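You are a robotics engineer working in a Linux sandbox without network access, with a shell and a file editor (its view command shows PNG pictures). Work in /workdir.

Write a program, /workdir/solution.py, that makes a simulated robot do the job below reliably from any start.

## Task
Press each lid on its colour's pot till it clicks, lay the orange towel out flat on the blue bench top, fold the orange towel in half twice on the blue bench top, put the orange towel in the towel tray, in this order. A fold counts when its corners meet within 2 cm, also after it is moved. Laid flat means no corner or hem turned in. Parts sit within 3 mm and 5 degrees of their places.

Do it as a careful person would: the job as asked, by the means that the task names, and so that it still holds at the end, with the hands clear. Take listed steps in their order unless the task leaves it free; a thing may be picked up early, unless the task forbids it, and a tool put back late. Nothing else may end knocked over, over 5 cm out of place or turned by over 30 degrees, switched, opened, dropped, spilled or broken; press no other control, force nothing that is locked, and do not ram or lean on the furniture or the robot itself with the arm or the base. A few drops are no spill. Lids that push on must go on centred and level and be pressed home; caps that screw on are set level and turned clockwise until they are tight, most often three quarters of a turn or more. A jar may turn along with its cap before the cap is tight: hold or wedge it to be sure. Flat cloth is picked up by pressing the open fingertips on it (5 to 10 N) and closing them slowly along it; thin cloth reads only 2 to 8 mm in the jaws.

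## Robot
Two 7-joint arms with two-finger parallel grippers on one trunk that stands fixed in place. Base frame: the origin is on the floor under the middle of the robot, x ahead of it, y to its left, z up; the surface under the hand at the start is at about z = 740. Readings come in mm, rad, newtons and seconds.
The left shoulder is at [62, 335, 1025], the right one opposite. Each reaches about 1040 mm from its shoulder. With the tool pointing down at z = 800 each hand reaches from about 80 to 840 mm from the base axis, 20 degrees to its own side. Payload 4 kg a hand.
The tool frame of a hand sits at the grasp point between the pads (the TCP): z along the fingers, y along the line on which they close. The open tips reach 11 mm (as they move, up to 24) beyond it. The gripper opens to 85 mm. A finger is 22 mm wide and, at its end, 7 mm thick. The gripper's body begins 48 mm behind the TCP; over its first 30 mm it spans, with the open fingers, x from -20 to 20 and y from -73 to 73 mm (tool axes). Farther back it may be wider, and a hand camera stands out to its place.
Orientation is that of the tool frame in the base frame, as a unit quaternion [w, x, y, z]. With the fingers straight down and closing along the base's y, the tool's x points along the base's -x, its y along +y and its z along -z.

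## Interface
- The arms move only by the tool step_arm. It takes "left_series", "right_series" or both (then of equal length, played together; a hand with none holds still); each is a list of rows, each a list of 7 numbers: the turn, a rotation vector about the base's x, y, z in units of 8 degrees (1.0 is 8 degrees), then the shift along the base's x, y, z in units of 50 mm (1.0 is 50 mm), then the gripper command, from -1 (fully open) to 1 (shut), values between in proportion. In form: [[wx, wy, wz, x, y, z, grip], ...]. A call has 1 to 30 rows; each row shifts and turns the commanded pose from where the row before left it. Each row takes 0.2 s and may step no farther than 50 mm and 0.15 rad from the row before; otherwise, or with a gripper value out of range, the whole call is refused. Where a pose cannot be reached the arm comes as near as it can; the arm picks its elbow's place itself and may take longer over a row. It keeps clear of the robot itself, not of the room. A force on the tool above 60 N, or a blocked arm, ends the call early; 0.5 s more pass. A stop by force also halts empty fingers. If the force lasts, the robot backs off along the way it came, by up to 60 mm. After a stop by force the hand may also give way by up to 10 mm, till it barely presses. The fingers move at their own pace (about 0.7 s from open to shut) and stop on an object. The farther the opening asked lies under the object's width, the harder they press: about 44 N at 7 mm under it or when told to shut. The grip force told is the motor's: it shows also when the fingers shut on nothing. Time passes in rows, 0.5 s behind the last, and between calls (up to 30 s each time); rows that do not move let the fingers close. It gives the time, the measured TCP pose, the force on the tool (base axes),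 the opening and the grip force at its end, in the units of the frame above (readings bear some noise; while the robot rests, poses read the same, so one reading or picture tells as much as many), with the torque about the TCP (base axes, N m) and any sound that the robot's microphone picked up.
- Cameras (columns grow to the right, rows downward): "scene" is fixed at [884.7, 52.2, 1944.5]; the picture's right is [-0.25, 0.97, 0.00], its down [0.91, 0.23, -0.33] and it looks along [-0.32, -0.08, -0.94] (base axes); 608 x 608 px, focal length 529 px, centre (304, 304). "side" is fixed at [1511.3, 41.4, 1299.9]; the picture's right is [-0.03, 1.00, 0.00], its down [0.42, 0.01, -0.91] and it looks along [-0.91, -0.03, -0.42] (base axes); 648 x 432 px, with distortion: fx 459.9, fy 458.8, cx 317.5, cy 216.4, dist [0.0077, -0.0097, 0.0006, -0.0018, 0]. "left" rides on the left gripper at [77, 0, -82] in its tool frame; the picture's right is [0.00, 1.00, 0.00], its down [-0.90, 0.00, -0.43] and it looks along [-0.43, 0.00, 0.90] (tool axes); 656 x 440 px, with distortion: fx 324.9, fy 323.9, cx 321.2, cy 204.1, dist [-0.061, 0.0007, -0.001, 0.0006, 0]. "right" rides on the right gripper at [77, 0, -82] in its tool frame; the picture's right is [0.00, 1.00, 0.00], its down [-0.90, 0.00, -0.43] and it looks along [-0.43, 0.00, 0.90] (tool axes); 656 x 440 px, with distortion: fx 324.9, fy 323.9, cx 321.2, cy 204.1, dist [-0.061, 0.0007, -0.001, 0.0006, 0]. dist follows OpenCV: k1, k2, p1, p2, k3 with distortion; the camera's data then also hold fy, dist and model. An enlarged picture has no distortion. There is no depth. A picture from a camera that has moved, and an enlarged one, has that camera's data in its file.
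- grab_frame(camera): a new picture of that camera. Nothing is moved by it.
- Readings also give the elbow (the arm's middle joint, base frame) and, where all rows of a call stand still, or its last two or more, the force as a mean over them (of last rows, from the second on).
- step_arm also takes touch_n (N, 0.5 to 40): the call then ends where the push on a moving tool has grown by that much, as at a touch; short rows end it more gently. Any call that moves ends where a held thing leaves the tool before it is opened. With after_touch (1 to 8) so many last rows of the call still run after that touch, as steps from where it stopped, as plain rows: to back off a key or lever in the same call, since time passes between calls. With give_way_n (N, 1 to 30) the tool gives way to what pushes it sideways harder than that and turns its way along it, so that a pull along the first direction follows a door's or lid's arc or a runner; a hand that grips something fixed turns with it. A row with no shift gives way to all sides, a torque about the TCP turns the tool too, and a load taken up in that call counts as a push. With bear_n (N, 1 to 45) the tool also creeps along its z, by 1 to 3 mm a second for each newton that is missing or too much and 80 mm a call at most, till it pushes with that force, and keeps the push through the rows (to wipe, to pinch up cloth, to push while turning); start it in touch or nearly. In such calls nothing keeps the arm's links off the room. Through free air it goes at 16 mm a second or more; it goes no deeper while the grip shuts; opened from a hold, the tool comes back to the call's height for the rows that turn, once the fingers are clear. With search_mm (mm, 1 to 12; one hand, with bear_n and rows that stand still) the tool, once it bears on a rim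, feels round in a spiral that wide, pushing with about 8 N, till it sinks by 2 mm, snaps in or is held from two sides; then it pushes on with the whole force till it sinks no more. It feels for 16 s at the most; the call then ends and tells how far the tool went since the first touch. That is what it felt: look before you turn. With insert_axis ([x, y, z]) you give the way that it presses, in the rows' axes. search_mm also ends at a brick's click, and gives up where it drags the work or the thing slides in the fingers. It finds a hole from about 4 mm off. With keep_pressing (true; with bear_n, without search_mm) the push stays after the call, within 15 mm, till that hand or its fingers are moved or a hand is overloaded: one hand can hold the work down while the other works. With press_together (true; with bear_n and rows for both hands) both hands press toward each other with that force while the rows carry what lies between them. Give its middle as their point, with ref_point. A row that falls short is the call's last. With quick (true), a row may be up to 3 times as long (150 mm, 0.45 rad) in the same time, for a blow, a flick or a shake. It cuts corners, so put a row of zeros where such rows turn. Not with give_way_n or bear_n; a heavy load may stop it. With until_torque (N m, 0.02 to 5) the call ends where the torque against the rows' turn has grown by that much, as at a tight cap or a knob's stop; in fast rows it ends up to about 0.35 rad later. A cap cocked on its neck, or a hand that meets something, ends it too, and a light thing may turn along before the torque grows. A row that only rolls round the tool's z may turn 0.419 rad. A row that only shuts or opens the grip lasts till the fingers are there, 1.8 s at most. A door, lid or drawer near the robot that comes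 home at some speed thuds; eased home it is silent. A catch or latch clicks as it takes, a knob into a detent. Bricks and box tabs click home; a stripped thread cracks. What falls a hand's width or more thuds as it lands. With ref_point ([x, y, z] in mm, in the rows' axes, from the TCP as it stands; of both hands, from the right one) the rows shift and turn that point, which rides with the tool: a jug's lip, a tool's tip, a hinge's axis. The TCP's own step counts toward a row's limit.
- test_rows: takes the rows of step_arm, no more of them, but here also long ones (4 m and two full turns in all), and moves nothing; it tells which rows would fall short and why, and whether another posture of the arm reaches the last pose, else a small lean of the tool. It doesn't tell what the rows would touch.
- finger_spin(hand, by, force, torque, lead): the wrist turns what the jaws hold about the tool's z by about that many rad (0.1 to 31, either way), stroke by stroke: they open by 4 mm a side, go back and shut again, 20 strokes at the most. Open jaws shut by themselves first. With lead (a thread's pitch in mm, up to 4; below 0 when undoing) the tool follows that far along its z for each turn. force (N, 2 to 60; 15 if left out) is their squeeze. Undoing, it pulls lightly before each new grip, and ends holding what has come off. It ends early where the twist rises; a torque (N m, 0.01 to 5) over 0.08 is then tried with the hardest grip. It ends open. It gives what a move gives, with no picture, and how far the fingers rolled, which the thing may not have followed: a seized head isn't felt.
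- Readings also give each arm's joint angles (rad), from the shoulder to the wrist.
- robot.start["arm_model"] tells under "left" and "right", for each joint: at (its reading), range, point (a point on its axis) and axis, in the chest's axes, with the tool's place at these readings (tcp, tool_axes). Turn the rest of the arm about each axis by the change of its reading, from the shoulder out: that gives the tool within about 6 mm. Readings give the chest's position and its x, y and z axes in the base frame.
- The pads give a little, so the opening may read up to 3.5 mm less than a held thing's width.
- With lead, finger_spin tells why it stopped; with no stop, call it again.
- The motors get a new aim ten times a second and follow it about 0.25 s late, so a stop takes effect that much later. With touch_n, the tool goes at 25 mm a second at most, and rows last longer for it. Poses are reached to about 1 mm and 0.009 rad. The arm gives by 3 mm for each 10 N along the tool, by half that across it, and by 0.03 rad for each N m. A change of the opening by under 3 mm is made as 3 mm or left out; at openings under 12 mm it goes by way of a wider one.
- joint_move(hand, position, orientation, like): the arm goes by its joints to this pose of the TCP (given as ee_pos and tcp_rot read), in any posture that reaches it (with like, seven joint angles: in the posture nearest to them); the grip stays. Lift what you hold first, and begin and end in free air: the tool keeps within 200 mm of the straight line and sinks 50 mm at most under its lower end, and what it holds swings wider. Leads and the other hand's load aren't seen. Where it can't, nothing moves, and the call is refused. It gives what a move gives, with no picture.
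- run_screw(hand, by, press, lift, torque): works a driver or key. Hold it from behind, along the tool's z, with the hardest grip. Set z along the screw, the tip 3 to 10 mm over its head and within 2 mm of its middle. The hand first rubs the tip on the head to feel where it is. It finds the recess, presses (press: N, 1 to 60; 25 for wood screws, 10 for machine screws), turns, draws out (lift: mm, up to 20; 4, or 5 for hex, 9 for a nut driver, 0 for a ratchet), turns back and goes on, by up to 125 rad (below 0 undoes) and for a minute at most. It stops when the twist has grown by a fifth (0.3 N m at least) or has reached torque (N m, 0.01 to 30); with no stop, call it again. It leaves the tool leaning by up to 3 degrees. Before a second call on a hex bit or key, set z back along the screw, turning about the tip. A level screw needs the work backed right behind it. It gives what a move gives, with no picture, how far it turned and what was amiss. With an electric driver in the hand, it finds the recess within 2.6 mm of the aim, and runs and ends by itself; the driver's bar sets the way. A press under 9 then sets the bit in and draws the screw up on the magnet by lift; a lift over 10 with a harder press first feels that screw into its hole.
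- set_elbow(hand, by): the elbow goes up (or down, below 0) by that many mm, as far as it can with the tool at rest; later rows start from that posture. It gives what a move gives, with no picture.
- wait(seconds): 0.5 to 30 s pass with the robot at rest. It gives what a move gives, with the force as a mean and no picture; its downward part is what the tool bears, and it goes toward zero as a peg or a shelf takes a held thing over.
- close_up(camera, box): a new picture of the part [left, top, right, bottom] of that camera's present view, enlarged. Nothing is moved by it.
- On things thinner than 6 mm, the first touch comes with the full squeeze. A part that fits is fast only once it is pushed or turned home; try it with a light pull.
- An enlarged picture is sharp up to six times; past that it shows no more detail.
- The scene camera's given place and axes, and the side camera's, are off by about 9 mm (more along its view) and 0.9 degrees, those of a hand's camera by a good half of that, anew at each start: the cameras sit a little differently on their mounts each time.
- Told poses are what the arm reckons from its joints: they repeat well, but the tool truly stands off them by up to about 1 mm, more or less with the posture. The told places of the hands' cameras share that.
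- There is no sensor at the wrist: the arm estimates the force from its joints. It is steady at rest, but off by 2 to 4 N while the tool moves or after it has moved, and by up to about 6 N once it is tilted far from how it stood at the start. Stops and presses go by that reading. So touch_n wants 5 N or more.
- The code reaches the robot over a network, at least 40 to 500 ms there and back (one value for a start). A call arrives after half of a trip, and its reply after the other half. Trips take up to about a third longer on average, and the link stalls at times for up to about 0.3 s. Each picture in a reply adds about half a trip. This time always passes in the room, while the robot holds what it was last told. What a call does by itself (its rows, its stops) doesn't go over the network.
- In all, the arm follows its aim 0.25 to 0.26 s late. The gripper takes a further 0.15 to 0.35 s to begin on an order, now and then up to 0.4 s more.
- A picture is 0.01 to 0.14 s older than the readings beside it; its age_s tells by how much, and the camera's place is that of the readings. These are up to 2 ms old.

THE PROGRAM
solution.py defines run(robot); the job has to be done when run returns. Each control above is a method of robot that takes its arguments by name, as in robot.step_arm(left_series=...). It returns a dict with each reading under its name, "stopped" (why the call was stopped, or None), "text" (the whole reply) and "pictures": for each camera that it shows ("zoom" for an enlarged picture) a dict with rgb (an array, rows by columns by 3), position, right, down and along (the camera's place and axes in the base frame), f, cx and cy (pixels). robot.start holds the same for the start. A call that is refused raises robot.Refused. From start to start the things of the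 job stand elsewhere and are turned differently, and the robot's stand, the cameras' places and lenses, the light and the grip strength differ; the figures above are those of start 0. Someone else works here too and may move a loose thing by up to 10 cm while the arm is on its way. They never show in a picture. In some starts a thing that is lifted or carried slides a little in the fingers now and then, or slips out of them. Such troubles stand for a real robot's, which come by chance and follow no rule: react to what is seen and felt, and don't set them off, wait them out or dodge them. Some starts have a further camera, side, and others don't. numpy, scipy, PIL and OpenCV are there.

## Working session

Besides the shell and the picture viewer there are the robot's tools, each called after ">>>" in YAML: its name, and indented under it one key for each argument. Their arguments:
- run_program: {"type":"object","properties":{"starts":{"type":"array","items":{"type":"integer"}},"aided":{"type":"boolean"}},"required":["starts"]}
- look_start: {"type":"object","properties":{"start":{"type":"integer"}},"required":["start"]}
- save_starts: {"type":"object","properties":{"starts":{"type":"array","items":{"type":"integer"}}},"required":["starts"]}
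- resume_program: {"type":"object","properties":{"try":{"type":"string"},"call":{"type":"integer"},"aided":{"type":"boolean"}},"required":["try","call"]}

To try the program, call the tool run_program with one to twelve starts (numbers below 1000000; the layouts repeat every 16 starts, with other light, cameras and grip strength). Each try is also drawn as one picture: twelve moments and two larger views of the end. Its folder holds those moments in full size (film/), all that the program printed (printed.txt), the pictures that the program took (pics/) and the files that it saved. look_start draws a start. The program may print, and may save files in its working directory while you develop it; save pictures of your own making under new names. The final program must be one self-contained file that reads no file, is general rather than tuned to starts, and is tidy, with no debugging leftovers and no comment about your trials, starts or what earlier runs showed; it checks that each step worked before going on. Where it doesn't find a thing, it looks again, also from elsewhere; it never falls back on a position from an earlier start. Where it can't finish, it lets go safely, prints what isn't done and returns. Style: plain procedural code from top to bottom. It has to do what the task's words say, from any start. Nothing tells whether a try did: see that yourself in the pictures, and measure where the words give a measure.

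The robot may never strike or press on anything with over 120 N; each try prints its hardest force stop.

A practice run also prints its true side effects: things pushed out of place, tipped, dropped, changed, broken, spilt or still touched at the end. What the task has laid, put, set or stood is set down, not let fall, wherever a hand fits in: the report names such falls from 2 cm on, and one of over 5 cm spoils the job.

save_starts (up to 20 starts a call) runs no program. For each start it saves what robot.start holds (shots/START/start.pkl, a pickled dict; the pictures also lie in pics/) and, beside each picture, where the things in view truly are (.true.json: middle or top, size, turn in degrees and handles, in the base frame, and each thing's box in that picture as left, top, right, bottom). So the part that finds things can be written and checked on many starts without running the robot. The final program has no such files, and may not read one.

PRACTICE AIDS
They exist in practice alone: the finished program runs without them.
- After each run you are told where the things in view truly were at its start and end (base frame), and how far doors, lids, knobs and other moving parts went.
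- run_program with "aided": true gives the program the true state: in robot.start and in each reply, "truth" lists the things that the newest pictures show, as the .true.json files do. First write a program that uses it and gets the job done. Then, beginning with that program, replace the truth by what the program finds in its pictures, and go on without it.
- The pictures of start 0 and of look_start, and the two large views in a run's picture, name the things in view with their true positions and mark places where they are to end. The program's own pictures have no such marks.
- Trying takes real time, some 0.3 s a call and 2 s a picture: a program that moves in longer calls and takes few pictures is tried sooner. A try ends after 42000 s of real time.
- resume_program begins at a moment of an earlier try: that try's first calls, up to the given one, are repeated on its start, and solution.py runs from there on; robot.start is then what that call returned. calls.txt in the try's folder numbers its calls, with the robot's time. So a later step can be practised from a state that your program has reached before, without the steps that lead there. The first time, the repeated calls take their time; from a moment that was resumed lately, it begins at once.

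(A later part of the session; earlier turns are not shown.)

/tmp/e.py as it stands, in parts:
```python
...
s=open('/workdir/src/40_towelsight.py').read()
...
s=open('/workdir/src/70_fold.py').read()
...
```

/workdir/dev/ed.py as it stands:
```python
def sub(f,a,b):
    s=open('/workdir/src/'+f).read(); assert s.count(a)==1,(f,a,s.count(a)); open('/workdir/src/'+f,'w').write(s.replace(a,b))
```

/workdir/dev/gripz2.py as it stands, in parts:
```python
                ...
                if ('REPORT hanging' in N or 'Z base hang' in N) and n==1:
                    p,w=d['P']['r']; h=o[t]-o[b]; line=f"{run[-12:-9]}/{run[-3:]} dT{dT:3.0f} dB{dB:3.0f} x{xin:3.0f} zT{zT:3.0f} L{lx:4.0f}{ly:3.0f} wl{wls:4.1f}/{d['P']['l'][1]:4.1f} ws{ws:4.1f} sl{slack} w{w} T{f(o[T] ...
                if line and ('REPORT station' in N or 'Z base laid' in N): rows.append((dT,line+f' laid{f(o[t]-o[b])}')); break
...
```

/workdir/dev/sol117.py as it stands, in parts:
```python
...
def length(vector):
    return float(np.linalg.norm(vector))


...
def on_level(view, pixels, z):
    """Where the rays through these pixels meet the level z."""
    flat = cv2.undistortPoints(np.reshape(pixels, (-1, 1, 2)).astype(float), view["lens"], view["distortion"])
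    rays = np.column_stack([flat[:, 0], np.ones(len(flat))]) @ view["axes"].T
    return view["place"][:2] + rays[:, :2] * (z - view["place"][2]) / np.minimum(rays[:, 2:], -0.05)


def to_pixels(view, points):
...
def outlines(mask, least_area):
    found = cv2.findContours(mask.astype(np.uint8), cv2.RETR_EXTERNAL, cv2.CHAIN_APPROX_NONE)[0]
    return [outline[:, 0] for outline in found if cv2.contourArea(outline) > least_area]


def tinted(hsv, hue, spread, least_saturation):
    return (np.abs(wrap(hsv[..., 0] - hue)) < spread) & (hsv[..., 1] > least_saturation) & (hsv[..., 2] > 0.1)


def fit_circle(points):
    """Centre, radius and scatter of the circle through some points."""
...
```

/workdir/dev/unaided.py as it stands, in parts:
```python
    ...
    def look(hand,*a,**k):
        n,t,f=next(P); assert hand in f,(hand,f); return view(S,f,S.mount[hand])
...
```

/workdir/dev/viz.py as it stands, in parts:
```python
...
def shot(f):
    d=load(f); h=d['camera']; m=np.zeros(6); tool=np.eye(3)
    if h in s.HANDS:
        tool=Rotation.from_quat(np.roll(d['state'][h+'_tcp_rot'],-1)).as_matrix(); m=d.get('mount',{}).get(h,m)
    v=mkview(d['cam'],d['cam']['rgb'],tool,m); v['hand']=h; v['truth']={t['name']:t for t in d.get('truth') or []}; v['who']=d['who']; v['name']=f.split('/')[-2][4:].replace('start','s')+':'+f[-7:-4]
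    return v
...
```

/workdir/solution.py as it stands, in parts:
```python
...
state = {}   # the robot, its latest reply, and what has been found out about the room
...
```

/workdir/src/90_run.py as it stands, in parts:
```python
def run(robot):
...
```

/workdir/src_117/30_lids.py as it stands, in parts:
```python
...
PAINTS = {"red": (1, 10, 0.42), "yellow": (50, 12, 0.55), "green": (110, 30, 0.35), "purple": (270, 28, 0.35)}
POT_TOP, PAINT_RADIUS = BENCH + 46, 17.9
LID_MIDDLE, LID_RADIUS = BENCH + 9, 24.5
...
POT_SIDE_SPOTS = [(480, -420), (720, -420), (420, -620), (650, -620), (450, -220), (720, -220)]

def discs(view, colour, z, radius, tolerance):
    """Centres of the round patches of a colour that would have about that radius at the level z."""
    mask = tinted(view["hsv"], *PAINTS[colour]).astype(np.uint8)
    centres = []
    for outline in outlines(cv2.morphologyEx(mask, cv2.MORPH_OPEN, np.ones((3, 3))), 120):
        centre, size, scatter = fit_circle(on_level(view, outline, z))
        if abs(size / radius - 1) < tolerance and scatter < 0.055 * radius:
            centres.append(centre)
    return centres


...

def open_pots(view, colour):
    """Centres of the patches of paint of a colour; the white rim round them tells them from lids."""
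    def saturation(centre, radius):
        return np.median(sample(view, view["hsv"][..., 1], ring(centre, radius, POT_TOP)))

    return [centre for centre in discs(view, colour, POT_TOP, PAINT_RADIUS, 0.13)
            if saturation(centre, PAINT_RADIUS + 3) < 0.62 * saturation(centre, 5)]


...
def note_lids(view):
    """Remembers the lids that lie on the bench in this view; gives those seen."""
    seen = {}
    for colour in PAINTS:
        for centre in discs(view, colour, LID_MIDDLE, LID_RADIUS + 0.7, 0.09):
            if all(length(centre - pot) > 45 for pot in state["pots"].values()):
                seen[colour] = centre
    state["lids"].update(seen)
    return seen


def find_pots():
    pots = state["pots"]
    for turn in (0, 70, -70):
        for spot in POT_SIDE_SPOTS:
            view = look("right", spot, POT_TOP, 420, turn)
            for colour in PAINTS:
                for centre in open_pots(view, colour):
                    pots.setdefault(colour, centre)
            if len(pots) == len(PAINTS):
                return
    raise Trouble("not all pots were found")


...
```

View /workdir/v/a.png

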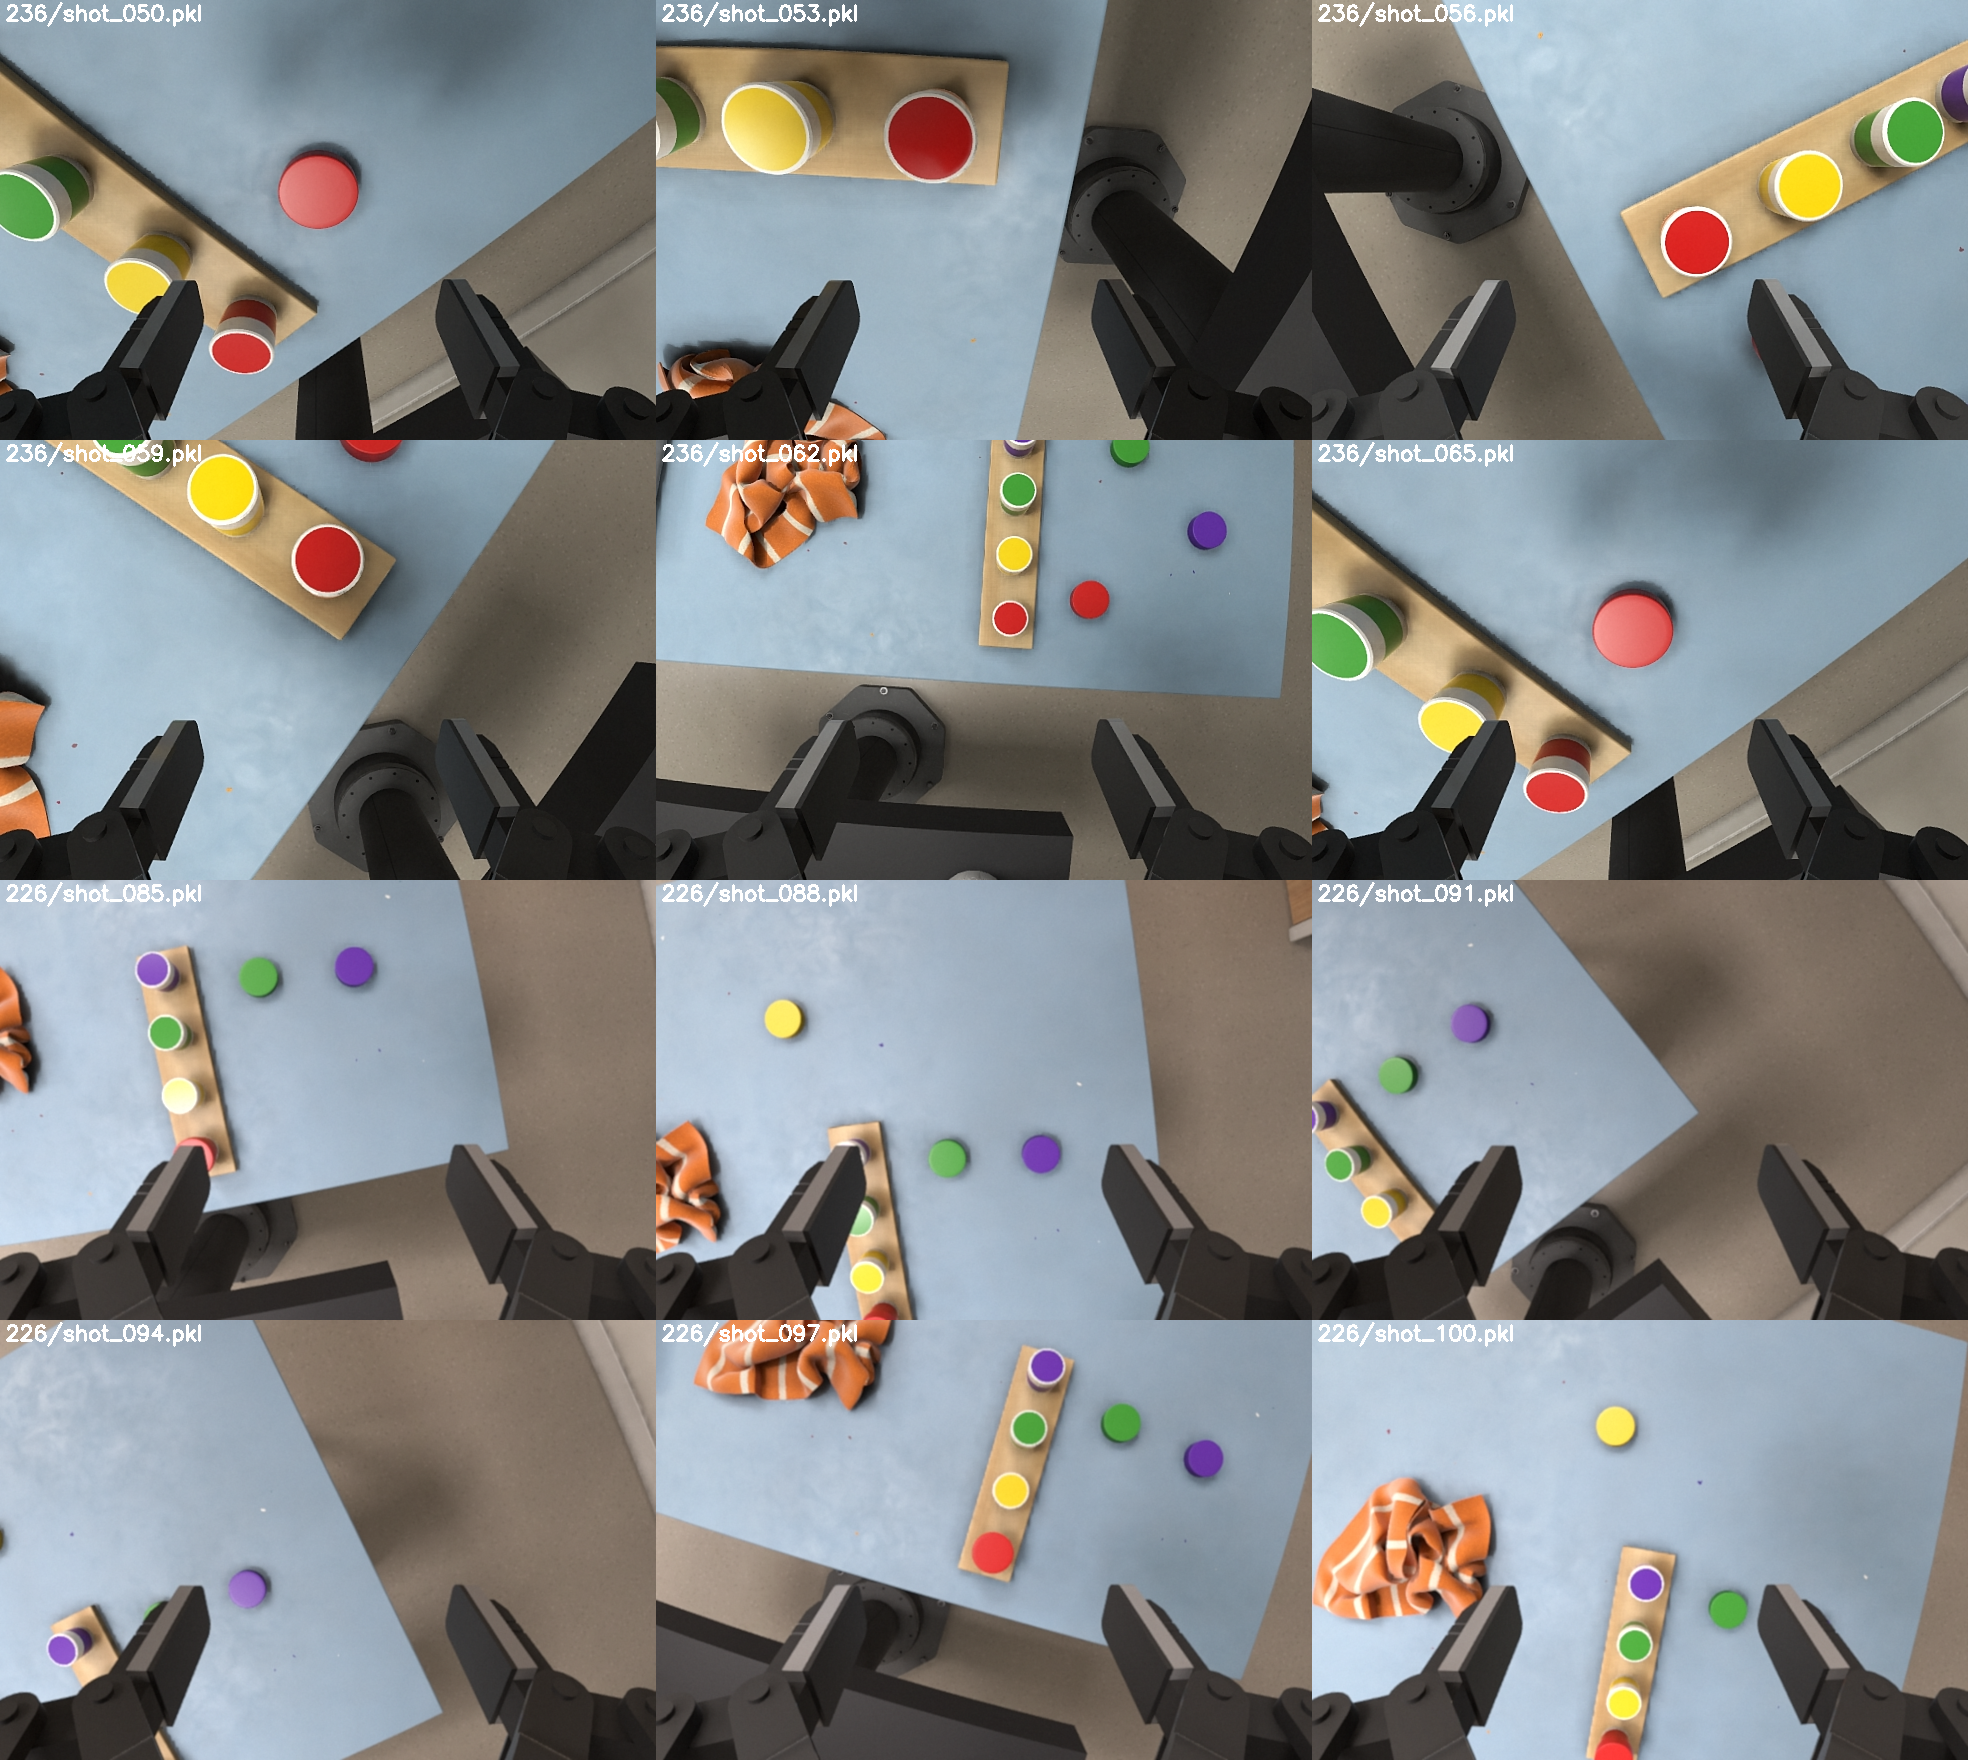

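```bash
cd /workdir && cp -r src src_118 && python3 - <<'E'
import sys; sys.path.insert(0,'dev')
from ed import sub
f='src/30_lids.py'
sub(f,'''def discs(view, colour, z, radius, tolerance):
    """Centres of the round patches of a colour that would have about that radius at the level z."""
    mask = tinted(view["hsv"], *PAINTS[colour]).astype(np.uint8)
    centres = []
    for outline in outlines(cv2.morphologyEx(mask, cv2.MORPH_OPEN, np.ones((3, 3))), 120):
        centre, size, scatter = fit_circle(on_level(view, outline, z))
        if abs(size / radius - 1) < tolerance and scatter < 0.055 * radius:
            centres.append(centre)
    return centres
''','''def discs(view, colour, z, radius, tolerance, strength=1.0):
    """Centres of the round patches of a colour, at least that strong, that would have about that radius at the level z."""
    hue, spread, saturation = PAINTS[colour]
    mask = tinted(view["hsv"], hue, spread, strength * saturation).astype(np.uint8)
    centres = []
    for outline in outlines(cv2.morphologyEx(mask, cv2.MORPH_OPEN, np.ones((3, 3))), 120):
        centre, size, scatter = fit_circle(on_level(view, outline, z))
        if abs(size / radius - 1) < tolerance and scatter < 0.055 * radius:
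            centres.append(centre)
    return centres
''')
sub(f,'''    """Remembers the lids that lie on the bench in this view; gives those seen."""
    seen = {}
    for colour in PAINTS:
        for centre in discs(view, colour, LID_MIDDLE, LID_RADIUS + 0.7, 0.09):
            if all(length(centre - pot) > 45 for pot in state["pots"].values()):
                seen[colour] = centre
''','''    """Remembers the lids that lie on the bench in this view, also where glare makes them pale; gives those seen."""
    def is_pot(centre):
        in_line = on_level(view, to_pixels(view, [*centre, LID_MIDDLE]), POT_TOP)[0]
        return any(length(centre - pot) < 45 or length(in_line - pot) < 25 for pot in state["pots"].values())

    seen = {}
    for colour in PAINTS:
        for strength in (1.0, 0.7, 0.45):
            for centre in discs(view, colour, LID_MIDDLE, LID_RADIUS + 0.7, 0.09, strength):
                if not is_pot(centre):
                    seen.setdefault(colour, centre)
''')
sub(f,'''    return [centre for centre in discs(view, colour, POT_TOP, PAINT_RADIUS, 0.13)
            if saturation(centre, PAINT_RADIUS + 3) < 0.62 * saturation(centre, 5)]
''','''    return [centre for centre in discs(view, colour, POT_TOP, PAINT_RADIUS, 0.13, strength)
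            if saturation(centre, PAINT_RADIUS + 3) < 0.62 * saturation(centre, 5)]
''')
sub(f,'def open_pots(view, colour):','def open_pots(view, colour, strength=1.0):')
sub(f,'''    for turn in (0, 70, -70):
        for spot in POT_SIDE_SPOTS:
            view = look("right", spot, POT_TOP, 420, turn)
            for colour in PAINTS:
                for centre in open_pots(view, colour):''','''    for turn, strength in ((0, 1.0), (70, 0.75), (-70, 0.55)):
        for spot in POT_SIDE_SPOTS:
            view = look("right", spot, POT_TOP, 420, turn)
            for colour in PAINTS:
                for centre in open_pots(view, colour, strength):''')
E
python3 build.py >/dev/null; cat > dev/lidtest.py <<'E'
import sys,glob,re; sys.path[:0]=['/workdir/dev','/workdir']
from viz import *
from multiprocessing import Pool
s.note=lambda *a:None
def one(run):
    tr=open(run+'/trace.txt').read(); m=re.search(r'## calib right.*(\[\[.*\]\])',tr)
    if not m: return []
    pots=dict(zip(s.PAINTS,np.array(eval(m[1])))); out=[]
    for n in re.findall(r'^(\d+) grab view_from<snap<(?:pick_lid|look<pick_lid|look<find_lid|look<survey|look )',tr,re.M)[:26]:
        v=shot(f'{run}/shot_{int(n):03d}.pkl'); s.state.update(pots=pots,lids={}); seen=s.note_lids(v)
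        for c in s.PAINTS:
            t=v['truth'].get(c+' pot lid'); old=[p for p in s.discs(v,c,s.LID_MIDDLE,s.LID_RADIUS+.7,.09) if all(s.length(p-q)>45 for q in pots.values())]
            if c in seen: out.append((run[-12:],n,c,round(s.length(seen[c]-t['centre'][:2]),1) if t else -1,bool(old) and s.length(old[-1]-seen[c])<.1))
            elif old: out.append((run[-12:],n,c,'dropped',round(s.length(old[-1]-t['centre'][:2]),1) if t else -1))
    return out
R=sum(Pool(8).map(one,sorted(glob.glob('/workdir/runs/11[468]_*'))),[])
ok=[r for r in R if r[3]!='dropped']
for same in (True,False):
    e=np.array([r[3] for r in ok if r[4]==same]); print('same as before' if same else 'new',len(e),np.percentile(e,[0,50,90,99,100]))
print([r for r in ok if r[3]>4 or r[3]<0][:40]); print([r for r in R if r[3]=='dropped']); print([r for r in ok if not r[4]][:60])
E
time python3 dev/lidtest.py; nproc
```

```text
same as before 609 [1.000e-01 1.500e+00 2.700e+00 4.676e+00 1.582e+02]
2Traceback (most recent call last):
  File "<stdin>", line 4, in <module>
  File "/workdir/dev/ed.py", line 2, in sub
    s=open('/workdir/src/'+f).read(); assert s.count(a)==1,(f,a,s.count(a)); open('/workdir/src/'+f,'w').write(s.replace(a,b))
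      ~~~~^^^^^^^^^^^^^^^^^^^
FileNotFoundError: [Errno 2] No such file or directory: '/workdir/src/src/30_lids.py'
Traceback (most recent call last):
  File "/workdir/dev/lidtest.py", line 19, in <module>
    e=np.array([r[3] for r in ok if r[4]==same]); print('same as before' if same else 'new',len(e),np.percentile(e,[0,50,90,99,100]))
                                                                                                   ~~~~~~~~~~~~~^^^^^^^^^^^^^^^^^^^^
IndexError: index -1 is out of bounds for axis 0 with size 0

real	0m7.032s
user	0m13.274s
sys	0m0.354s
```

```bash
cd /workdir && python3 - <<'E'
import sys; sys.path.insert(0,'dev')
from ed import sub
f='30_lids.py'
sub(f,'''def discs(view, colour, z, radius, tolerance):
    """Centres of the round patches of a colour that would have about that radius at the level z."""
    mask = tinted(view["hsv"], *PAINTS[colour]).astype(np.uint8)
''','''def discs(view, colour, z, radius, tolerance, strength=1.0):
    """Centres of the round patches of a colour, at least that strong, that would have about that radius at the level z."""
    hue, spread, saturation = PAINTS[colour]
    mask = tinted(view["hsv"], hue, spread, strength * saturation).astype(np.uint8)
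''')
sub(f,'''    """Remembers the lids that lie on the bench in this view; gives those seen."""
    seen = {}
    for colour in PAINTS:
        for centre in discs(view, colour, LID_MIDDLE, LID_RADIUS + 0.7, 0.09):
            if all(length(centre - pot) > 45 for pot in state["pots"].values()):
                seen[colour] = centre
''','''    """Remembers the lids that lie on the bench in this view, also where glare makes them pale; gives those seen."""
    def is_pot(centre):
        in_line = on_level(view, to_pixels(view, [*centre, LID_MIDDLE]), POT_TOP)[0]
        return any(length(centre - pot) < 45 or length(in_line - pot) < 25 for pot in state["pots"].values())

    seen = {}
    for colour in PAINTS:
        for strength in (1.0, 0.7, 0.45):
            for centre in discs(view, colour, LID_MIDDLE, LID_RADIUS + 0.7, 0.09, strength):
                if not is_pot(centre):
                    seen.setdefault(colour, centre)
''')
sub(f,'''discs(view, colour, POT_TOP, PAINT_RADIUS, 0.13)''','''discs(view, colour, POT_TOP, PAINT_RADIUS, 0.13, strength)''')
sub(f,'def open_pots(view, colour):','def open_pots(view, colour, strength=1.0):')
sub(f,'''    for turn in (0, 70, -70):
        for spot in POT_SIDE_SPOTS:
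            view = look("right", spot, POT_TOP, 420, turn)
            for colour in PAINTS:
                for centre in open_pots(view, colour):''','''    for turn, strength in ((0, 1.0), (70, 0.75), (-70, 0.55)):
        for spot in POT_SIDE_SPOTS:
            view = look("right", spot, POT_TOP, 420, turn)
            for colour in PAINTS:
                for centre in open_pots(view, colour, strength):''')
E
python3 build.py >/dev/null; time python3 dev/lidtest.py
```

```text
same as before 604 [0.1 1.5 2.6 4.2 4.8]
new 69 [0.3   1.5   2.62  3.132 3.2  ]
[('114_start179', '38', 'red', 4.2, True), ('116_start186', '29', 'yellow', 4.3, True), ('116_start190', '26', 'yellow', 4.4, True), ('118_start224', '47', 'yellow', 4.7, True), ('118_start224', '56', 'yellow', 4.8, True), ('118_start224', '82', 'purple', 4.2, True), ('118_start224', '99', 'purple', 4.2, True), ('118_start225', '38', 'green', 4.3, True)]
[]
[('114_start168', '74', 'yellow', 0.7, False), ('114_start168', '104', 'green', 1.0, False), ('114_start168', '110', 'green', 0.7, False), ('114_start170', '29', 'yellow', 1.9, False), ('114_start170', '76', 'yellow', 2.0, False), ('114_start173', '98', 'green', 1.6, False), ('114_start173', '98', 'purple', 2.9, False), ('114_start173', '104', 'green', 1.1, False), ('114_start174', '109', 'green', 1.7, False), ('114_start175', '98', 'green', 0.8, False), ('114_start176', '116', 'purple', 1.1, False), ('114_start176', '122', 'purple', 0.8, False), ('114_start177', '29', 'green', 1.0, False), ('114_start177', '85', 'green', 1.3, False), ('114_start177', '94', 'purple', 1.6, False), ('116_start180', '83', 'green', 2.0, False), ('116_start180', '83', 'purple', 1.9, False), ('116_start180', '107', 'green', 1.1, False), ('116_start180', '136', 'purple', 1.0, False), ('116_start180',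 '139', 'purple', 1.2, False), ('116_start180', '145', 'purple', 1.0, False), ('116_start180', '151', 'purple', 1.0, False), ('116_start182', '86', 'yellow', 1.2, False), ('116_start183', '132', 'purple', 2.5, False), ('116_start184', '104', 'green', 2.1, False), ('116_start184', '110', 'green', 1.7, False), ('116_start189', '100', 'green', 1.4, False), ('116_start189', '106', 'green', 0.9, False), ('116_start190', '75', 'yellow', 2.6, False), ('116_start190', '99', 'green', 2.7, False), ('116_start190', '133', 'purple', 1.4, False), ('118_start224', '47', 'red', 2.8, False), ('118_start224', '99', 'yellow', 3.2, False), ('118_start224', '128', 'green', 2.4, False), ('118_start224', '150', 'purple', 2.7, False), ('118_start226', '41', 'yellow', 1.6, False), ('118_start226', '88', 'yellow', 1.5, False), ('118_start226', '91', 'green', 2.6, False), ('118_start226', '100', 'yellow', 0.6, False), ('118_start226', '112', 'green', 2.6, False), ('118_start226', '118', 'yellow', 0.5, False), ('118_start226', '127', 'green', 1.5, False), ('118_start226', '130', 'green', 1.4, False), ('118_start226', '136', 'yellow', 0.3, False), ('118_start229', '102', 'yellow', 0.9, False), ('118_start229', '108', 'yellow', 0.4, False), ('118_start229', '114', 'yellow', 0.6, False), ('118_start231', '53', 'red', 1.8, False), ('118_start231', '117', 'green', 0.5, False), ('118_start231', '147', 'purple', 2.1, False), ('118_start232', '110', 'green', 1.3, False), ('118_start232', '116', 'green', 1.8, False), ('118_start233', '26', 'yellow', 0.4, False), ('118_start233', '81', 'yellow', 0.4, False), ('118_start233', '84', 'green', 1.0, False), ('118_start233', '87', 'yellow', 0.3, False), ('118_start233', '96', 'yellow', 0.3, False), ('118_start234', '29', 'yellow', 3.0, False), ('118_start234', '78',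 'yellow', 3.1, False), ('118_start234', '84', 'purple', 2.1, False)]
real	0m12.430s
user	0m23.618s
sys	0m0.536s
```

```bash
cd /workdir/dev && sed -e "s/t-b0{f(o0\[t\]-o0\[b\])} hang{f(h)}/t{f(o[t]-p)} b{f(o[b]-p)} L{f(d['P']['l'][0]-p)}/" -e "s/ x{xin:3.0f} zT{zT:3.0f} L{lx:4.0f}{ly:3.0f} wl{wls:4.1f}\/{d\['P'\]\['l'\]\[1\]:4.1f}/ zT{zT:3.0f}/" gripz2.py > gripz3.py && python3 gripz3.py '09*' '1[01]*' | awk '$0 !~ /zT [12][0-9]/' | cut -c1-170; grep -A3 -m3 "sweep<take_edges" ../runs/118_start232/trace.txt | cut -c1-150; grep -B4 -A3 -m1 "step take_edges" ../runs/114_start168/trace.txt | cut -c1-150; python3 transferstat.py '11[346]*' 2>&1 | tail -40
```

```text
097/142 dT-254 dB-254 zT  1 ws 7.7 sl1 w4.5 T(-14 -21 -275) B(-23 -15 -272) t(  5  -3 -25) b( -2  -2 -22) L(171 -47 -27) laid(  6   0  -6)
114/173 dT 20 dB 40 zT  1 ws 3.0 sl0 w2.7 T( -7  -1 -12) B(  3  -2 -25) t( 47 -10 -295) b( 25  -0 -278) L(172 -10   0) laid( 18  -6   2)
116/186 dT 31 dB 34 zT  7 ws 4.0 sl0 w3.2 T( -6   1  -2) B(  8  -2 -23) t( 42  21 -270) b( 49  -4 -286) L(180 -18   1) laid( -3  29 -12)
114/169 dT 33 dB 39 zT  2 ws 7.1 sl0 w4.8 T( -4  -2 -21) B(  1  -2 -26) t( 24 -20 -285) b( 25 -26 -284) L(177  -8  -0) laid( -5   7  -6)
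114/170 dT 33 dB 41 zT  1 ws 8.4 sl1 w3.3 T(  4  -2 -14) B(  5  -3 -26) t( 27  -8 -282) b( 39  -5 -280) L(182  -9   1) laid(-10  10  -9)
113/163 dT 34 dB 38 zT  1 ws 3.1 sl0 w3.1 T(  1  -1 -12) B(  5  -3 -26) t( -7 -14 -274) b( 27 -10 -306) L(171 -42 -29) laid(-46  45  -3)
116/185 dT 35 dB 37 zT  2 ws 6.8 sl0 w4.3 T( -0  -2 -21) B(  4  -2 -25) t( 32  -8 -284) b( 34  -8 -285) L(175 -16   1) laid(-16  10  -3)
112/139 dT 35 dB 39 zT  1 ws 7.6 sl3 w5.2 T( -3  -2 -25) B(  0  -3 -28) t(-10  19 -281) b( -3  -9 -281) L(170 -41 -28) laid( -7  10   0)
108/151 dT 35 dB 38 zT  4 ws 4.3 sl0 w3.6 T(  5  -0  -6) B(  3  -2 -24) t(  0   5 -275) b( 10  -0 -289) L(175 -42 -28) laid( -1  21  -4)
114/169 dT 36 dB 38 zT  2 ws 7.6 sl0 w4.4 T( -6  -2 -20) B(  0  -2 -23) t( 24  -5 -287) b( 28  -8 -289) L(179  -7   2) laid( -4   5  -4)
116/190 dT 36 dB 39 zT  5 ws 8.1 sl1 w3.2 T( -2  -2 -20) B(  3  -2 -25) t( 20  -2 -285) b( 25 -10 -286) L(183 -16   1) laid( -7   4  -4)
112/140 dT 36 dB 39 zT  3 ws 8.4 sl0 w4.9 T( -2  -1 -19) B(  3  -3 -24) t( -4   2 -276) b( -7  -9 -281) L(168 -43 -27) laid( -6  12   0)
097/136 dT 36 dB 39 zT  4 ws 3.2 sl0 w3.2 T( -3   0   5) B(  7  -4 -23) t( -9   2 -271) b(-12   4 -276) L(174 -45 -28) laid( -7  14   6)
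114/179 dT 37 dB 36 zT  1 ws 2.9 sl0 w2.9 T( -1  -0 -12) B(  3  -1 -24) t( 32  -4 -284) b( 44 -21 -279) L(176  -8  -1) laid( -9   6 -10)
116/187 dT 37 dB 24 zT  1 ws 6.0 sl1 w4.3 T( -4  -3 -23) B(  6  -3 -27) t( 18  17 -277) b( 22  -7 -286) L(185 -16  -1) laid( -2  16   0)
116/181 dT 37 dB 36 zT  3 ws 4.8 sl0 w4.1 T( -4  -2 -23) B(  3  -2 -27) t( 10  20 -284) b( 12  20 -282) L(179 -19   0) laid( -2   4  -2)
108/144 dT 37 dB 37 zT  4 ws 8.1 sl0 w5.3 T( -3  -1 -17) B(  1  -2 -22) t( -8  26 -282) b( -2  23 -285) L(166 -36 -27) laid( -6   9  -1)
108/150 dT 38 dB 39 zT  4 ws 8.8 sl0 w6.0 T( -6  -2 -12) B(148 -116 -230) t(-22  15 -282) b(138 -21 -300) L(178 -42 -29) laid(-182  34  -1)
097/137 dT 38 dB 40 zT  2 ws10.4 sl1 w3.2 T(  1  -2 -22) B(  4  -2 -22) t( -6 -12 -280) b(  1 -16 -282) L(179 -39 -26) laid( -5  10  -8)
112/144 dT 38 dB 38 zT  4 ws 8.7 sl1 w4.3 T( -3  -1 -19) B(  2  -3 -25) t( -2   4 -283) b(  6   5 -288) L(167 -38 -25) laid( -7  10   0)
112/144 dT 38 dB 40 zT  5 ws 8.1 sl1 w4.7 T( -2  -2 -19) B(  2  -3 -26) t( -6   1 -283) b( -1 -17 -286) L(168 -42 -26) laid( -6  14  -1)
108/154 dT 38 dB 41 zT  2 ws 6.5 sl0 w4.8 T( -2  -3 -22) B(  2  -4 -26) t(-13 -17 -278) b(-12 -21 -279) L(170 -47 -29) laid( -3   9  -3)
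114/178 dT 38 dB 38 zT  6 ws 8.0 sl1 w4.9 T( -4  -2 -22) B(  3  -2 -26) t( 34  -3 -288) b( 35  -5 -290) L(187 -12   0) laid( -2   6  -1)
118/227 dT 38 dB 41 zT  1 ws 5.3 sl1 w3.2 T( -6  -1 -18) B(  2  -2 -25) t(  4   8 -273) b( 22   8 -286) L(176 -12  -1) laid(-24  21  -1)
108/153 dT 38 dB 40 zT  1 ws 6.7 sl0 w4.3 T( -0  -2 -22) B(  3  -2 -25) t(  2   6 -280) b( -5   2 -281) L(167 -41 -26) laid( -7  19  -3)
108/155 dT 38 dB 31 zT  2 ws 5.2 sl0 w3.2 T( -2  -2 -25) B(  9  -3 -15) t(-23 -11 -257) b(-18 -34 -281) L(176 -42 -26) laid(-12  37   4)
116/184 dT 38 dB 36 zT  3 ws 4.0 sl0 w4.0 T( -0  -2 -22) B(  6  -2 -26) t( 38  -2 -282) b( 40 -16 -281) L(178 -13  -0) laid(  2  10  -4)
097/140 dT 39 dB 40 zT  3 ws 4.9 sl0 w4.3 T( -2  -2 -21) B(  6  -2 -21) t(-12   1 -264) b( -9 -23 -274) L(176 -48 -26) laid(-10  32   0)
114/174 dT 39 dB 42 zT  4 ws 6.0 sl0 w3.6 T( -1  -2 -19) B(  6  -1 -25) t( 22   5 -282) b( 27   2 -284) L(184  -8  -0) laid( -7   6  -5)
114/170 dT 39 dB 40 zT  2 ws 6.0 sl0 w3.9 T( -0  -2 -20) B(  4  -2 -26) t( 16  21 -274) b( 26  10 -280) L(178 -10   0) laid(-11  11  -3)
113/166 dT 39 dB 40 zT  5 ws 7.5 sl0 w3.9 T( -0  -2 -19) B(  4  -4 -25) t(-16   8 -283) b(-11   9 -285) L(178 -48 -29) laid( -6   5   0)
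097/136 dT 39 dB 40 zT  5 ws 6.5 sl0 w4.9 T( -2  -2 -24) B(  6  -4 -26) t( -3 -16 -280) b( -4 -18 -278) L(171 -42 -28) laid( -3   5  -2)
112/138 dT 39 dB 43 zT  2 ws 6.0 sl0 w4.4 T(  1  -4 -22) B(  4  -4 -26) t(  5   6 -284) b(  8  -8 -282) L(167 -46 -26) laid( -3   6   0)
114/168 dT 39 dB 38 zT  3 ws 4.1 sl0 w3.7 T( -0  -1 -21) B(  6  -1 -25) t( 24   9 -280) b( 30   9 -280) L(176 -10   0) laid(-20   3  -4)
116/183 dT 39 dB 37 zT  3 ws 6.0 sl0 w3.9 T( -6  -1 -20) B( -2  -2 -26) t( 19 -18 -284) b( 25 -19 -284) L(178 -20   0) laid(-10   6  -2)
113/159 dT 39 dB 39 zT  5 ws 7.2 sl0 w3.5 T( -4  -1 -22) B(  5  -3 -26) t(-10 -11 -282) b( -8 -12 -280) L(172 -42 -29) laid( -3   5  -2)
118/225 dT 40 dB 42 zT  5 ws 4.7 sl0 w4.3 T( -7  -1 -20) B( -1   0 -27) t( 13  11 -277) b( 34   1 -287) L(175 -11  -1) laid(-28  24   1)
113/167 dT 40 dB 39 zT  3 ws 6.8 sl0 w3.2 T( -4  -1 -23) B( -0  -2 -29) t(-14  19 -281) b(-19   6 -281) L(172 -48 -30) laid( -2   8  -3)
108/149 dT 40 dB 38 zT  3 ws 4.5 sl0 w4.0 T( -4  -1 -23) B(  2  -2 -26) t( -8  20 -280) b( -8  18 -279) L(169 -41 -29) laid( -3  10  -4)
097/133 dT 40 dB 39 zT  3 ws 6.1 sl0 w4.6 T( -4  -2 -24) B(  4  -3 -26) t(  8   0 -280) b(  0 -10 -278) L(171 -42 -28) laid( -4   9  -6)
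114/176 dT 40 dB 40 zT  9 ws 6.0 sl0 w4.0 T( -2  -2 -21) B(  4  -2 -23) t( 22   4 -283) b( 24 -17 -286) L(175  -5   1) laid( -8  20   2)
113/161 dT 40 dB 39 zT  4 ws 7.3 sl0 w4.0 T( -6  -0 -21) B( -2  -2 -28) t(  9  -6 -287) b( 11 -13 -292) L(174 -43 -25) laid( -4  14  -3)
113/158 dT 41 dB 41 zT  3 ws 6.5 sl1 w4.1 T( -2  -3 -24) B(  6  -5 -27) t( -6  12 -280) b(  1   3 -289) L(177 -47 -26) laid(-11  15  -3)
118/238 dT 41 dB 44 zT  3 ws 5.9 sl2 w5.2 T( -9  -2 -14) B(  4 -14 -34) t(  7   3 -270) b(  9  -4 -268) L(185 -14   1) laid( -2   4  -5)
108/145 dT 41 dB 42 zT  3 ws 7.8 sl1 w5.3 T( -6  -1 -21) B( -2  -2 -26) t(-17  -5 -286) b(-10  -4 -288) L(173 -44 -30) laid( -6   8  -4)
112/153 dT 41 dB 31 zT  1 ws 4.1 sl0 w4.1 T( -1  -2 -22) B(  4  -3 -26) t( -4  -8 -267) b( -6 -19 -283) L(177 -45 -27) laid(-10  32   0)
118/239 dT 41 dB 42 zT  5 ws 6.1 sl1 w4.3 T( -3  -2 -20) B(  5  -2 -22) t(  9   2 -278) b( 13   4 -276) L(175 -11   1) laid( -2   2  -1)
113/165 dT 41 dB 39 zT  3 ws 6.4 sl0 w4.5 T( -2  -2 -23) B(  8  -3 -25) t(-14 -18 -272) b( -5 -11 -279) L(171 -45 -29) laid(-11  16  -5)
097/141 dT 41 dB 32 zT  1 ws 3.9 sl0 w3.7 T( -2  -2 -19) B(  2  -4 -26) t(  8 -12 -266) b(  2 -24 -286) L(173 -52 -28) laid(-17  44  -3)
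097/141 dT 41 dB 32 zT  1 ws 3.9 sl1 w3.7 T( -2  -2 -19) B(  2  -4 -26) t(  8 -12 -266) b(  2 -24 -286) L(173 -52 -28) laid(-17  44  -3)
114/177 dT 41 dB 39 zT  5 ws 4.8 sl0 w4.5 T( -6  -1 -20) B( -2  -1 -26) t( 36  -4 -276) b( 42  -4 -286) L(176 -11  -1) laid( -9  35   0)
112/152 dT 41 dB 38 zT  2 ws 3.6 sl0 w3.2 T( -0  -2 -22) B(  6  -3 -22) t( -5  10 -276) b(-15   4 -273) L(168 -41 -27) laid( -8  21   0)
114/171 dT 41 dB 33 zT  2 ws 3.7 sl0 w3.7 T( -4  -1 -23) B(  5  -1 -15) t( 22  -7 -272) b( 21  -3 -284) L(174  -7   0) laid( -5  21   1)
097/142 dT 42 dB 42 zT  4 ws 7.7 sl1 w4.5 T( -2  -2 -22) B(  5  -3 -25) t(-23 -15 -272) b(-14 -21 -275) L(171 -47 -27) laid(-13  17  -3)
112/141 dT 42 dB 40 zT  4 ws 7.1 sl0 w4.8 T( -2  -2 -20) B(  3  -3 -24) t(-14  -9 -272) b( -1 -23 -276) L(161 -46 -26) laid(-24  19 -20)
097/135 dT 42 dB 44 zT  7 ws 4.7 sl1 w4.0 T( -5  -0 -20) B(  5  -2 -22) t(-21   6 -268) b(-22 -12 -271) L(169 -49 -28) laid( -6   9   0)
097/134 dT 42 dB 39 zT  5 ws 4.0 sl1 w3.2 T( -6  -1 -19) B(  1  -2 -26) t(  2  34 -256) b( -8 -32 -282) L(172 -45 -28) laid(  5  43   0)
118/232 dT 42 dB 42 zT  3 ws 6.3 sl1 w3.9 T( -3  -2 -23) B(  4  -2 -27) t( 15  -8 -267) b( 29 -10 -284) L(175 -14  -0) laid(-13  31  15)
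118/233 dT 42 dB 44 zT  2 ws 3.5 sl0 w3.5 T( -3  -3 -20) B(  1  -3 -26) t( 23 -11 -272) b( 40 -28 -282) L(178 -11  -0) laid(-16  31   2)
118/229 dT 43 dB 41 zT  3 ws 4.4 sl0 w4.4 T( -5  -3 -24) B(  2  -2 -26) t( 10 -20 -272) b( 19 -15 -282) L(177 -17  -0) laid(-16  12  -3)
118/231 dT 44 dB 44 zT  3 ws10.4 sl2 w3.2 T( -6  -2 -12) B(  0  -3 -27) t(  6 -19 -269) b( 27 -25 -281) L(178 -14  -1) laid(-17  20  -4)
118/224 dT 45 dB 43 zT  3 ws 4.0 sl1 w3.2 T( -6  -2 -19) B(  1  -3 -28) t( 11 -24 -270) b( 24 -13 -284) L(177 -14   0) laid(-18  16  -4)
272 step sweep<take_edges left_=19 right=19 bear_=10 t=508.8 real=1115
     l [554.1, -205.0, 766.4] F=[6.4, 2.3, 9.4] w=3.6 g=8.4 q=[0.6, 1.3, -0.5, 0.6, 0.3, 1.2, 0.6]
     r [376.9, -192.8, 765.7] F=[0.5, -3.3, 11.0] w=6.3 g=10.1 q=[0.2, 0.6, -0.2, 2.2, 0.0, 0.3, -0.3]
     towel [[368, -193, 741], [362, 58, 741], [360, 56, 741], [364, -193, 747]] open=0.47 top=762.0
     r [371.6, -219.9, 761.4] F=[1.3, -1.5, 3.1] w=56.4 g=0.3 q=[0.2, 0.6, -0.2, 2.2, 0.2, 0.3, -0.5]
     !! stopped in row 4 (right hand): the force on the tool changed by as much as was asked; the commanded pose now lies on the row's line, as far al
     towel [[364, -230, 741], [365, 63, 741], [360, 65, 743], [357, -231, 743]] open=0.51 top=755.0
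## REPORT down hems 293 296 sides 7 6 diag 295 294 top 755.0 open 0.51 [[364, -230, 1], [365, 63, 1], [360, 65, 3], [357, -231, 3]]
266 step take_edges<fold_again left_=18 right=18 bear_=10 t=467.1 real=820
     l [549.9, -206.8, 766.0] F=[1.5, -0.2, 10.5] w=2.7 g=12.4 q=[0.7, 1.3, -0.3, 0.6, 0.1, 1.2, 0.6]
     r [372.9, -194.2, 765.6] F=[0.7, -0.9, 11.7] w=4.1 g=29.8 q=[0.1, 0.6, -0.2, 2.2, 0.2, 0.3, -0.5]
     towel [[369, -193, 740], [375, 57, 741], [371, 59, 743], [363, -193, 747]] open=0.45 top=762.0
   473 shape   ang   16 T-t (  4 -21   1) B-t (  6 -18   2) b-t (  6 -25   0) zt 1 most 26 w 85.1 [487.  85.] 16 [213.9 144.9] [11.1  6.5] [4.6 1.2 2.8 0.8] 1.6
   483 eased   ang   16 T-t (  5 -21   1) B-t (  7 -19   2) b-t (  7 -25   0) zt 1 most 26 w 5.1
   488 laid    ang    0 T-t (  3 -21   2) B-t (  4 -18   2) b-t (  5 -26   1) zt 5 most 26 w 5.1
   492 shape   ang  -15 T-t (  8 -20   2) B-t (  9 -16   2) b-t ( 12 -24   1) zt 5 most 26 w 84.8 [544. 445.] -15 [215.2 148.1] [13.3  7.6] [ 1.5  0.2 12.3 11.3] 2.4
114_start178
   542 shape   ang    5 T-t ( -3  -1   6) B-t (  3  -3   4) b-t (  1  -6   1) zt 1 most 9 w 85.1 [492.  78.] 5 [215.4 145.4] [9.5 0.5] [2.7 1.4 3.  3.2] 1.5
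   550 shape   ang    5 T-t ( -3  -1   6) B-t (  3  -3   4) b-t (  1  -6   1) zt 1 most 9 w 85.1 [492.  78.] 5 [215.4 145.4] [9.5 0.5] [2.7 1.4 3.  3.2] 1.5
   558 eased   ang    5 T-t ( -3  -1   6) B-t (  3  -2   3) b-t (  1  -6   0) zt 1 most 9 w 10.6
   563 laid    ang    0 T-t ( -2   7   9) B-t (  1   1   4) b-t (  1  -2   1) zt 5 most 12 w 6.5
   567 shape   ang    9 T-t (  0   7   9) B-t (  2   1   4) b-t (  2  -2   1) zt 5 most 12 w 85.1 [588. 456.] 9 [206.6 144.1] [10.1  2.1] [12.4  1.3  5.4  9.3] 3.5
114_start179
   310 shape   ang   10 T-t ( 12   8   9) B-t ( 15  13   7) b-t (  9  -9  11) zt 1 most 23 w 84.8 [492.  72.] 10 [212.4 140.9] [4.6 6.8] [ 1.3  1.3  3.2 10.4] 3.0
   318 shape   ang   10 T-t ( 12   8   9) B-t ( 15  13   7) b-t (  9  -9  11) zt 1 most 23 w 84.8 [492.  72.] 10 [212.4 140.9] [4.6 6.8] [ 1.3  1.3  3.2 10.4] 3.0
   327 eased   ang   10 T-t (  9   9   9) B-t ( 13  14   6) b-t ( 10  -9  11) zt 1 most 24 w 5.2
   332 laid    ang    0 T-t (  3  14  16) B-t (  5   7  16) b-t ( 13  -7   6) zt 5 most 25 w 5.2
   336 shape   ang   13 T-t (  6  13  16) B-t (  6   6  16) b-t ( 11 -11   6) zt 5 most 26 w 84.8 [440. 403.] 13 [204.  143.9] [5.2 8.5] [0.6 1.4 7.7 1.7] 1.5
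116_start181
   279 shape   ang    8 T-t ( -4  -5   3) B-t (  3  -2   2) b-t (  3  -5   0) zt 1 most 8 w 85.2 [482. -22.] 8 [212.4 144.4] [13.6 10. ] [ 0.7  0.5  0.4 13.7] 3.9
   287 shape   ang    8 T-t ( -4  -5   3) B-t (  3  -2   2) b-t (  3  -5   0) zt 1 most 8 w 85.2 [482. -22.] 8 [212.4 144.4] [13.6 10. ] [ 0.7  0.5  0.4 13.7] 3.9
   296 eased   ang    8 T-t ( -5  -5   3) B-t (  2  -2   2) b-t (  3  -5   1) zt 1 most 8 w 6.0
   300 laid    ang    0 T-t (-11   0   6) B-t ( -2  -2   5) b-t (  6  -2   1) zt 5 most 18 w 6.0
   304 shape   ang   19 T-t (-12   3   6) B-t ( -3  -1   5) b-t (  4  -4   1) zt 5 most 18 w 84.8 [528. 350.] 19 [208.5 145.6] [1.3 1.5] [1.5 1.6 3.9 0.2] 1.6
116_start184
   294 shape   ang   11 T-t ( -4  -4   4) B-t ( -5  -5   2) b-t ( -6  -9   0) zt 1 most 11 w 84.8 [510. -64.] 11 [209.2 146.7] [17.   4.1] [5.  6.1 0.8 1.7] 4.0
   302 shape   ang   11 T-t ( -4  -4   4) B-t ( -5  -5   2) b-t ( -6  -9   0) zt 1 most 11 w 84.8 [510. -64.] 11 [209.2 146.7] [17.   4.1] [5.  6.1 0.8 1.7] 4.0
   310 eased   ang   11 T-t ( -6  -4   5) B-t ( -6  -6   2) b-t ( -3 -11   1) zt 1 most 11 w 2.7
   314 laid    ang    0 T-t ( -3   2   7) B-t (  3   0   4) b-t (  5  -4   2) zt 5 most 11 w 2.3
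   318 shape   ang   30 T-t ( -1   3   7) B-t (  2  -2   4) b-t (  3  -6   2) zt 5 most 11 w 85.3 [516. 268.] 30 [205.6 145.8] [ 6.5 15.6] [0.3 4.4 4.7 2.9] 1.5
116_start185
   279 shape   ang   18 T-t (  4  -9   2) B-t (  5  -9   0) b-t ( 12 -14   0) zt 1 most 18 w 85.3 [496. -25.] 18 [210.9 142.7] [8.4 4.2] [3.  1.1 5.2 0.4] 4.1
   287 shape   ang   18 T-t (  4  -9   2) B-t (  5  -9   0) b-t ( 12 -14   0) zt 1 most 18 w 85.3 [496. -25.] 18 [210.9 142.7] [8.4 4.2] [3.  1.1 5.2 0.4] 4.1
   295 eased   ang   18 T-t (  6  -8   2) B-t (  6  -8   0) b-t ( 13 -13   0) zt 1 most 18 w 3.2
   299 laid    ang    0 T-t (  1   1   4) B-t (  3  -5   0) b-t ( 14 -12   1) zt 5 most 19 w 3.2
   303 shape   ang    2 T-t (  0   2   4) B-t (  2  -4   0) b-t ( 14 -12   1) zt 5 most 20 w 84.8 [588. 341.] 2 [199.8 146.4] [ 6.9 16.8] [ 1.5  1.7 10.8 16.7] 4.1
116_start187
   286 shape   ang    6 T-t (  0  -8   2) B-t ( 16   8   3) b-t (  0 -15   0) zt 1 most 28 w 85.2 [499.  -6.] 6 [215.4 144.1] [5.2 2.4] [2.8 0.5 2.6 2. ] 1.6
   294 shape   ang    6 T-t (  0  -8   2) B-t ( 16   8   3) b-t (  0 -15   0) zt 1 most 28 w 85.2 [499.  -6.] 6 [215.4 144.1] [5.2 2.4] [2.8 0.5 2.6 2. ] 1.6
   303 eased   ang    6 T-t (  1  -9   2) B-t ( 17   8   3) b-t (  2 -16   0) zt 1 most 29 w 5.3
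   307 laid    ang    0 T-t (  5   0   6) B-t ( 14  17   3) b-t ( 10 -10   1) zt 5 most 27 w 4.8
   311 shape   ang   18 T-t (  3  -2   6) B-t ( 18  11   3) b-t (  5 -13   1) zt 5 most 28 w 85.2 [462. 349.] 18 [210.1 145.6] [13.8 16.8] [0.2 1.2 7.9 2.8] 3.8
```

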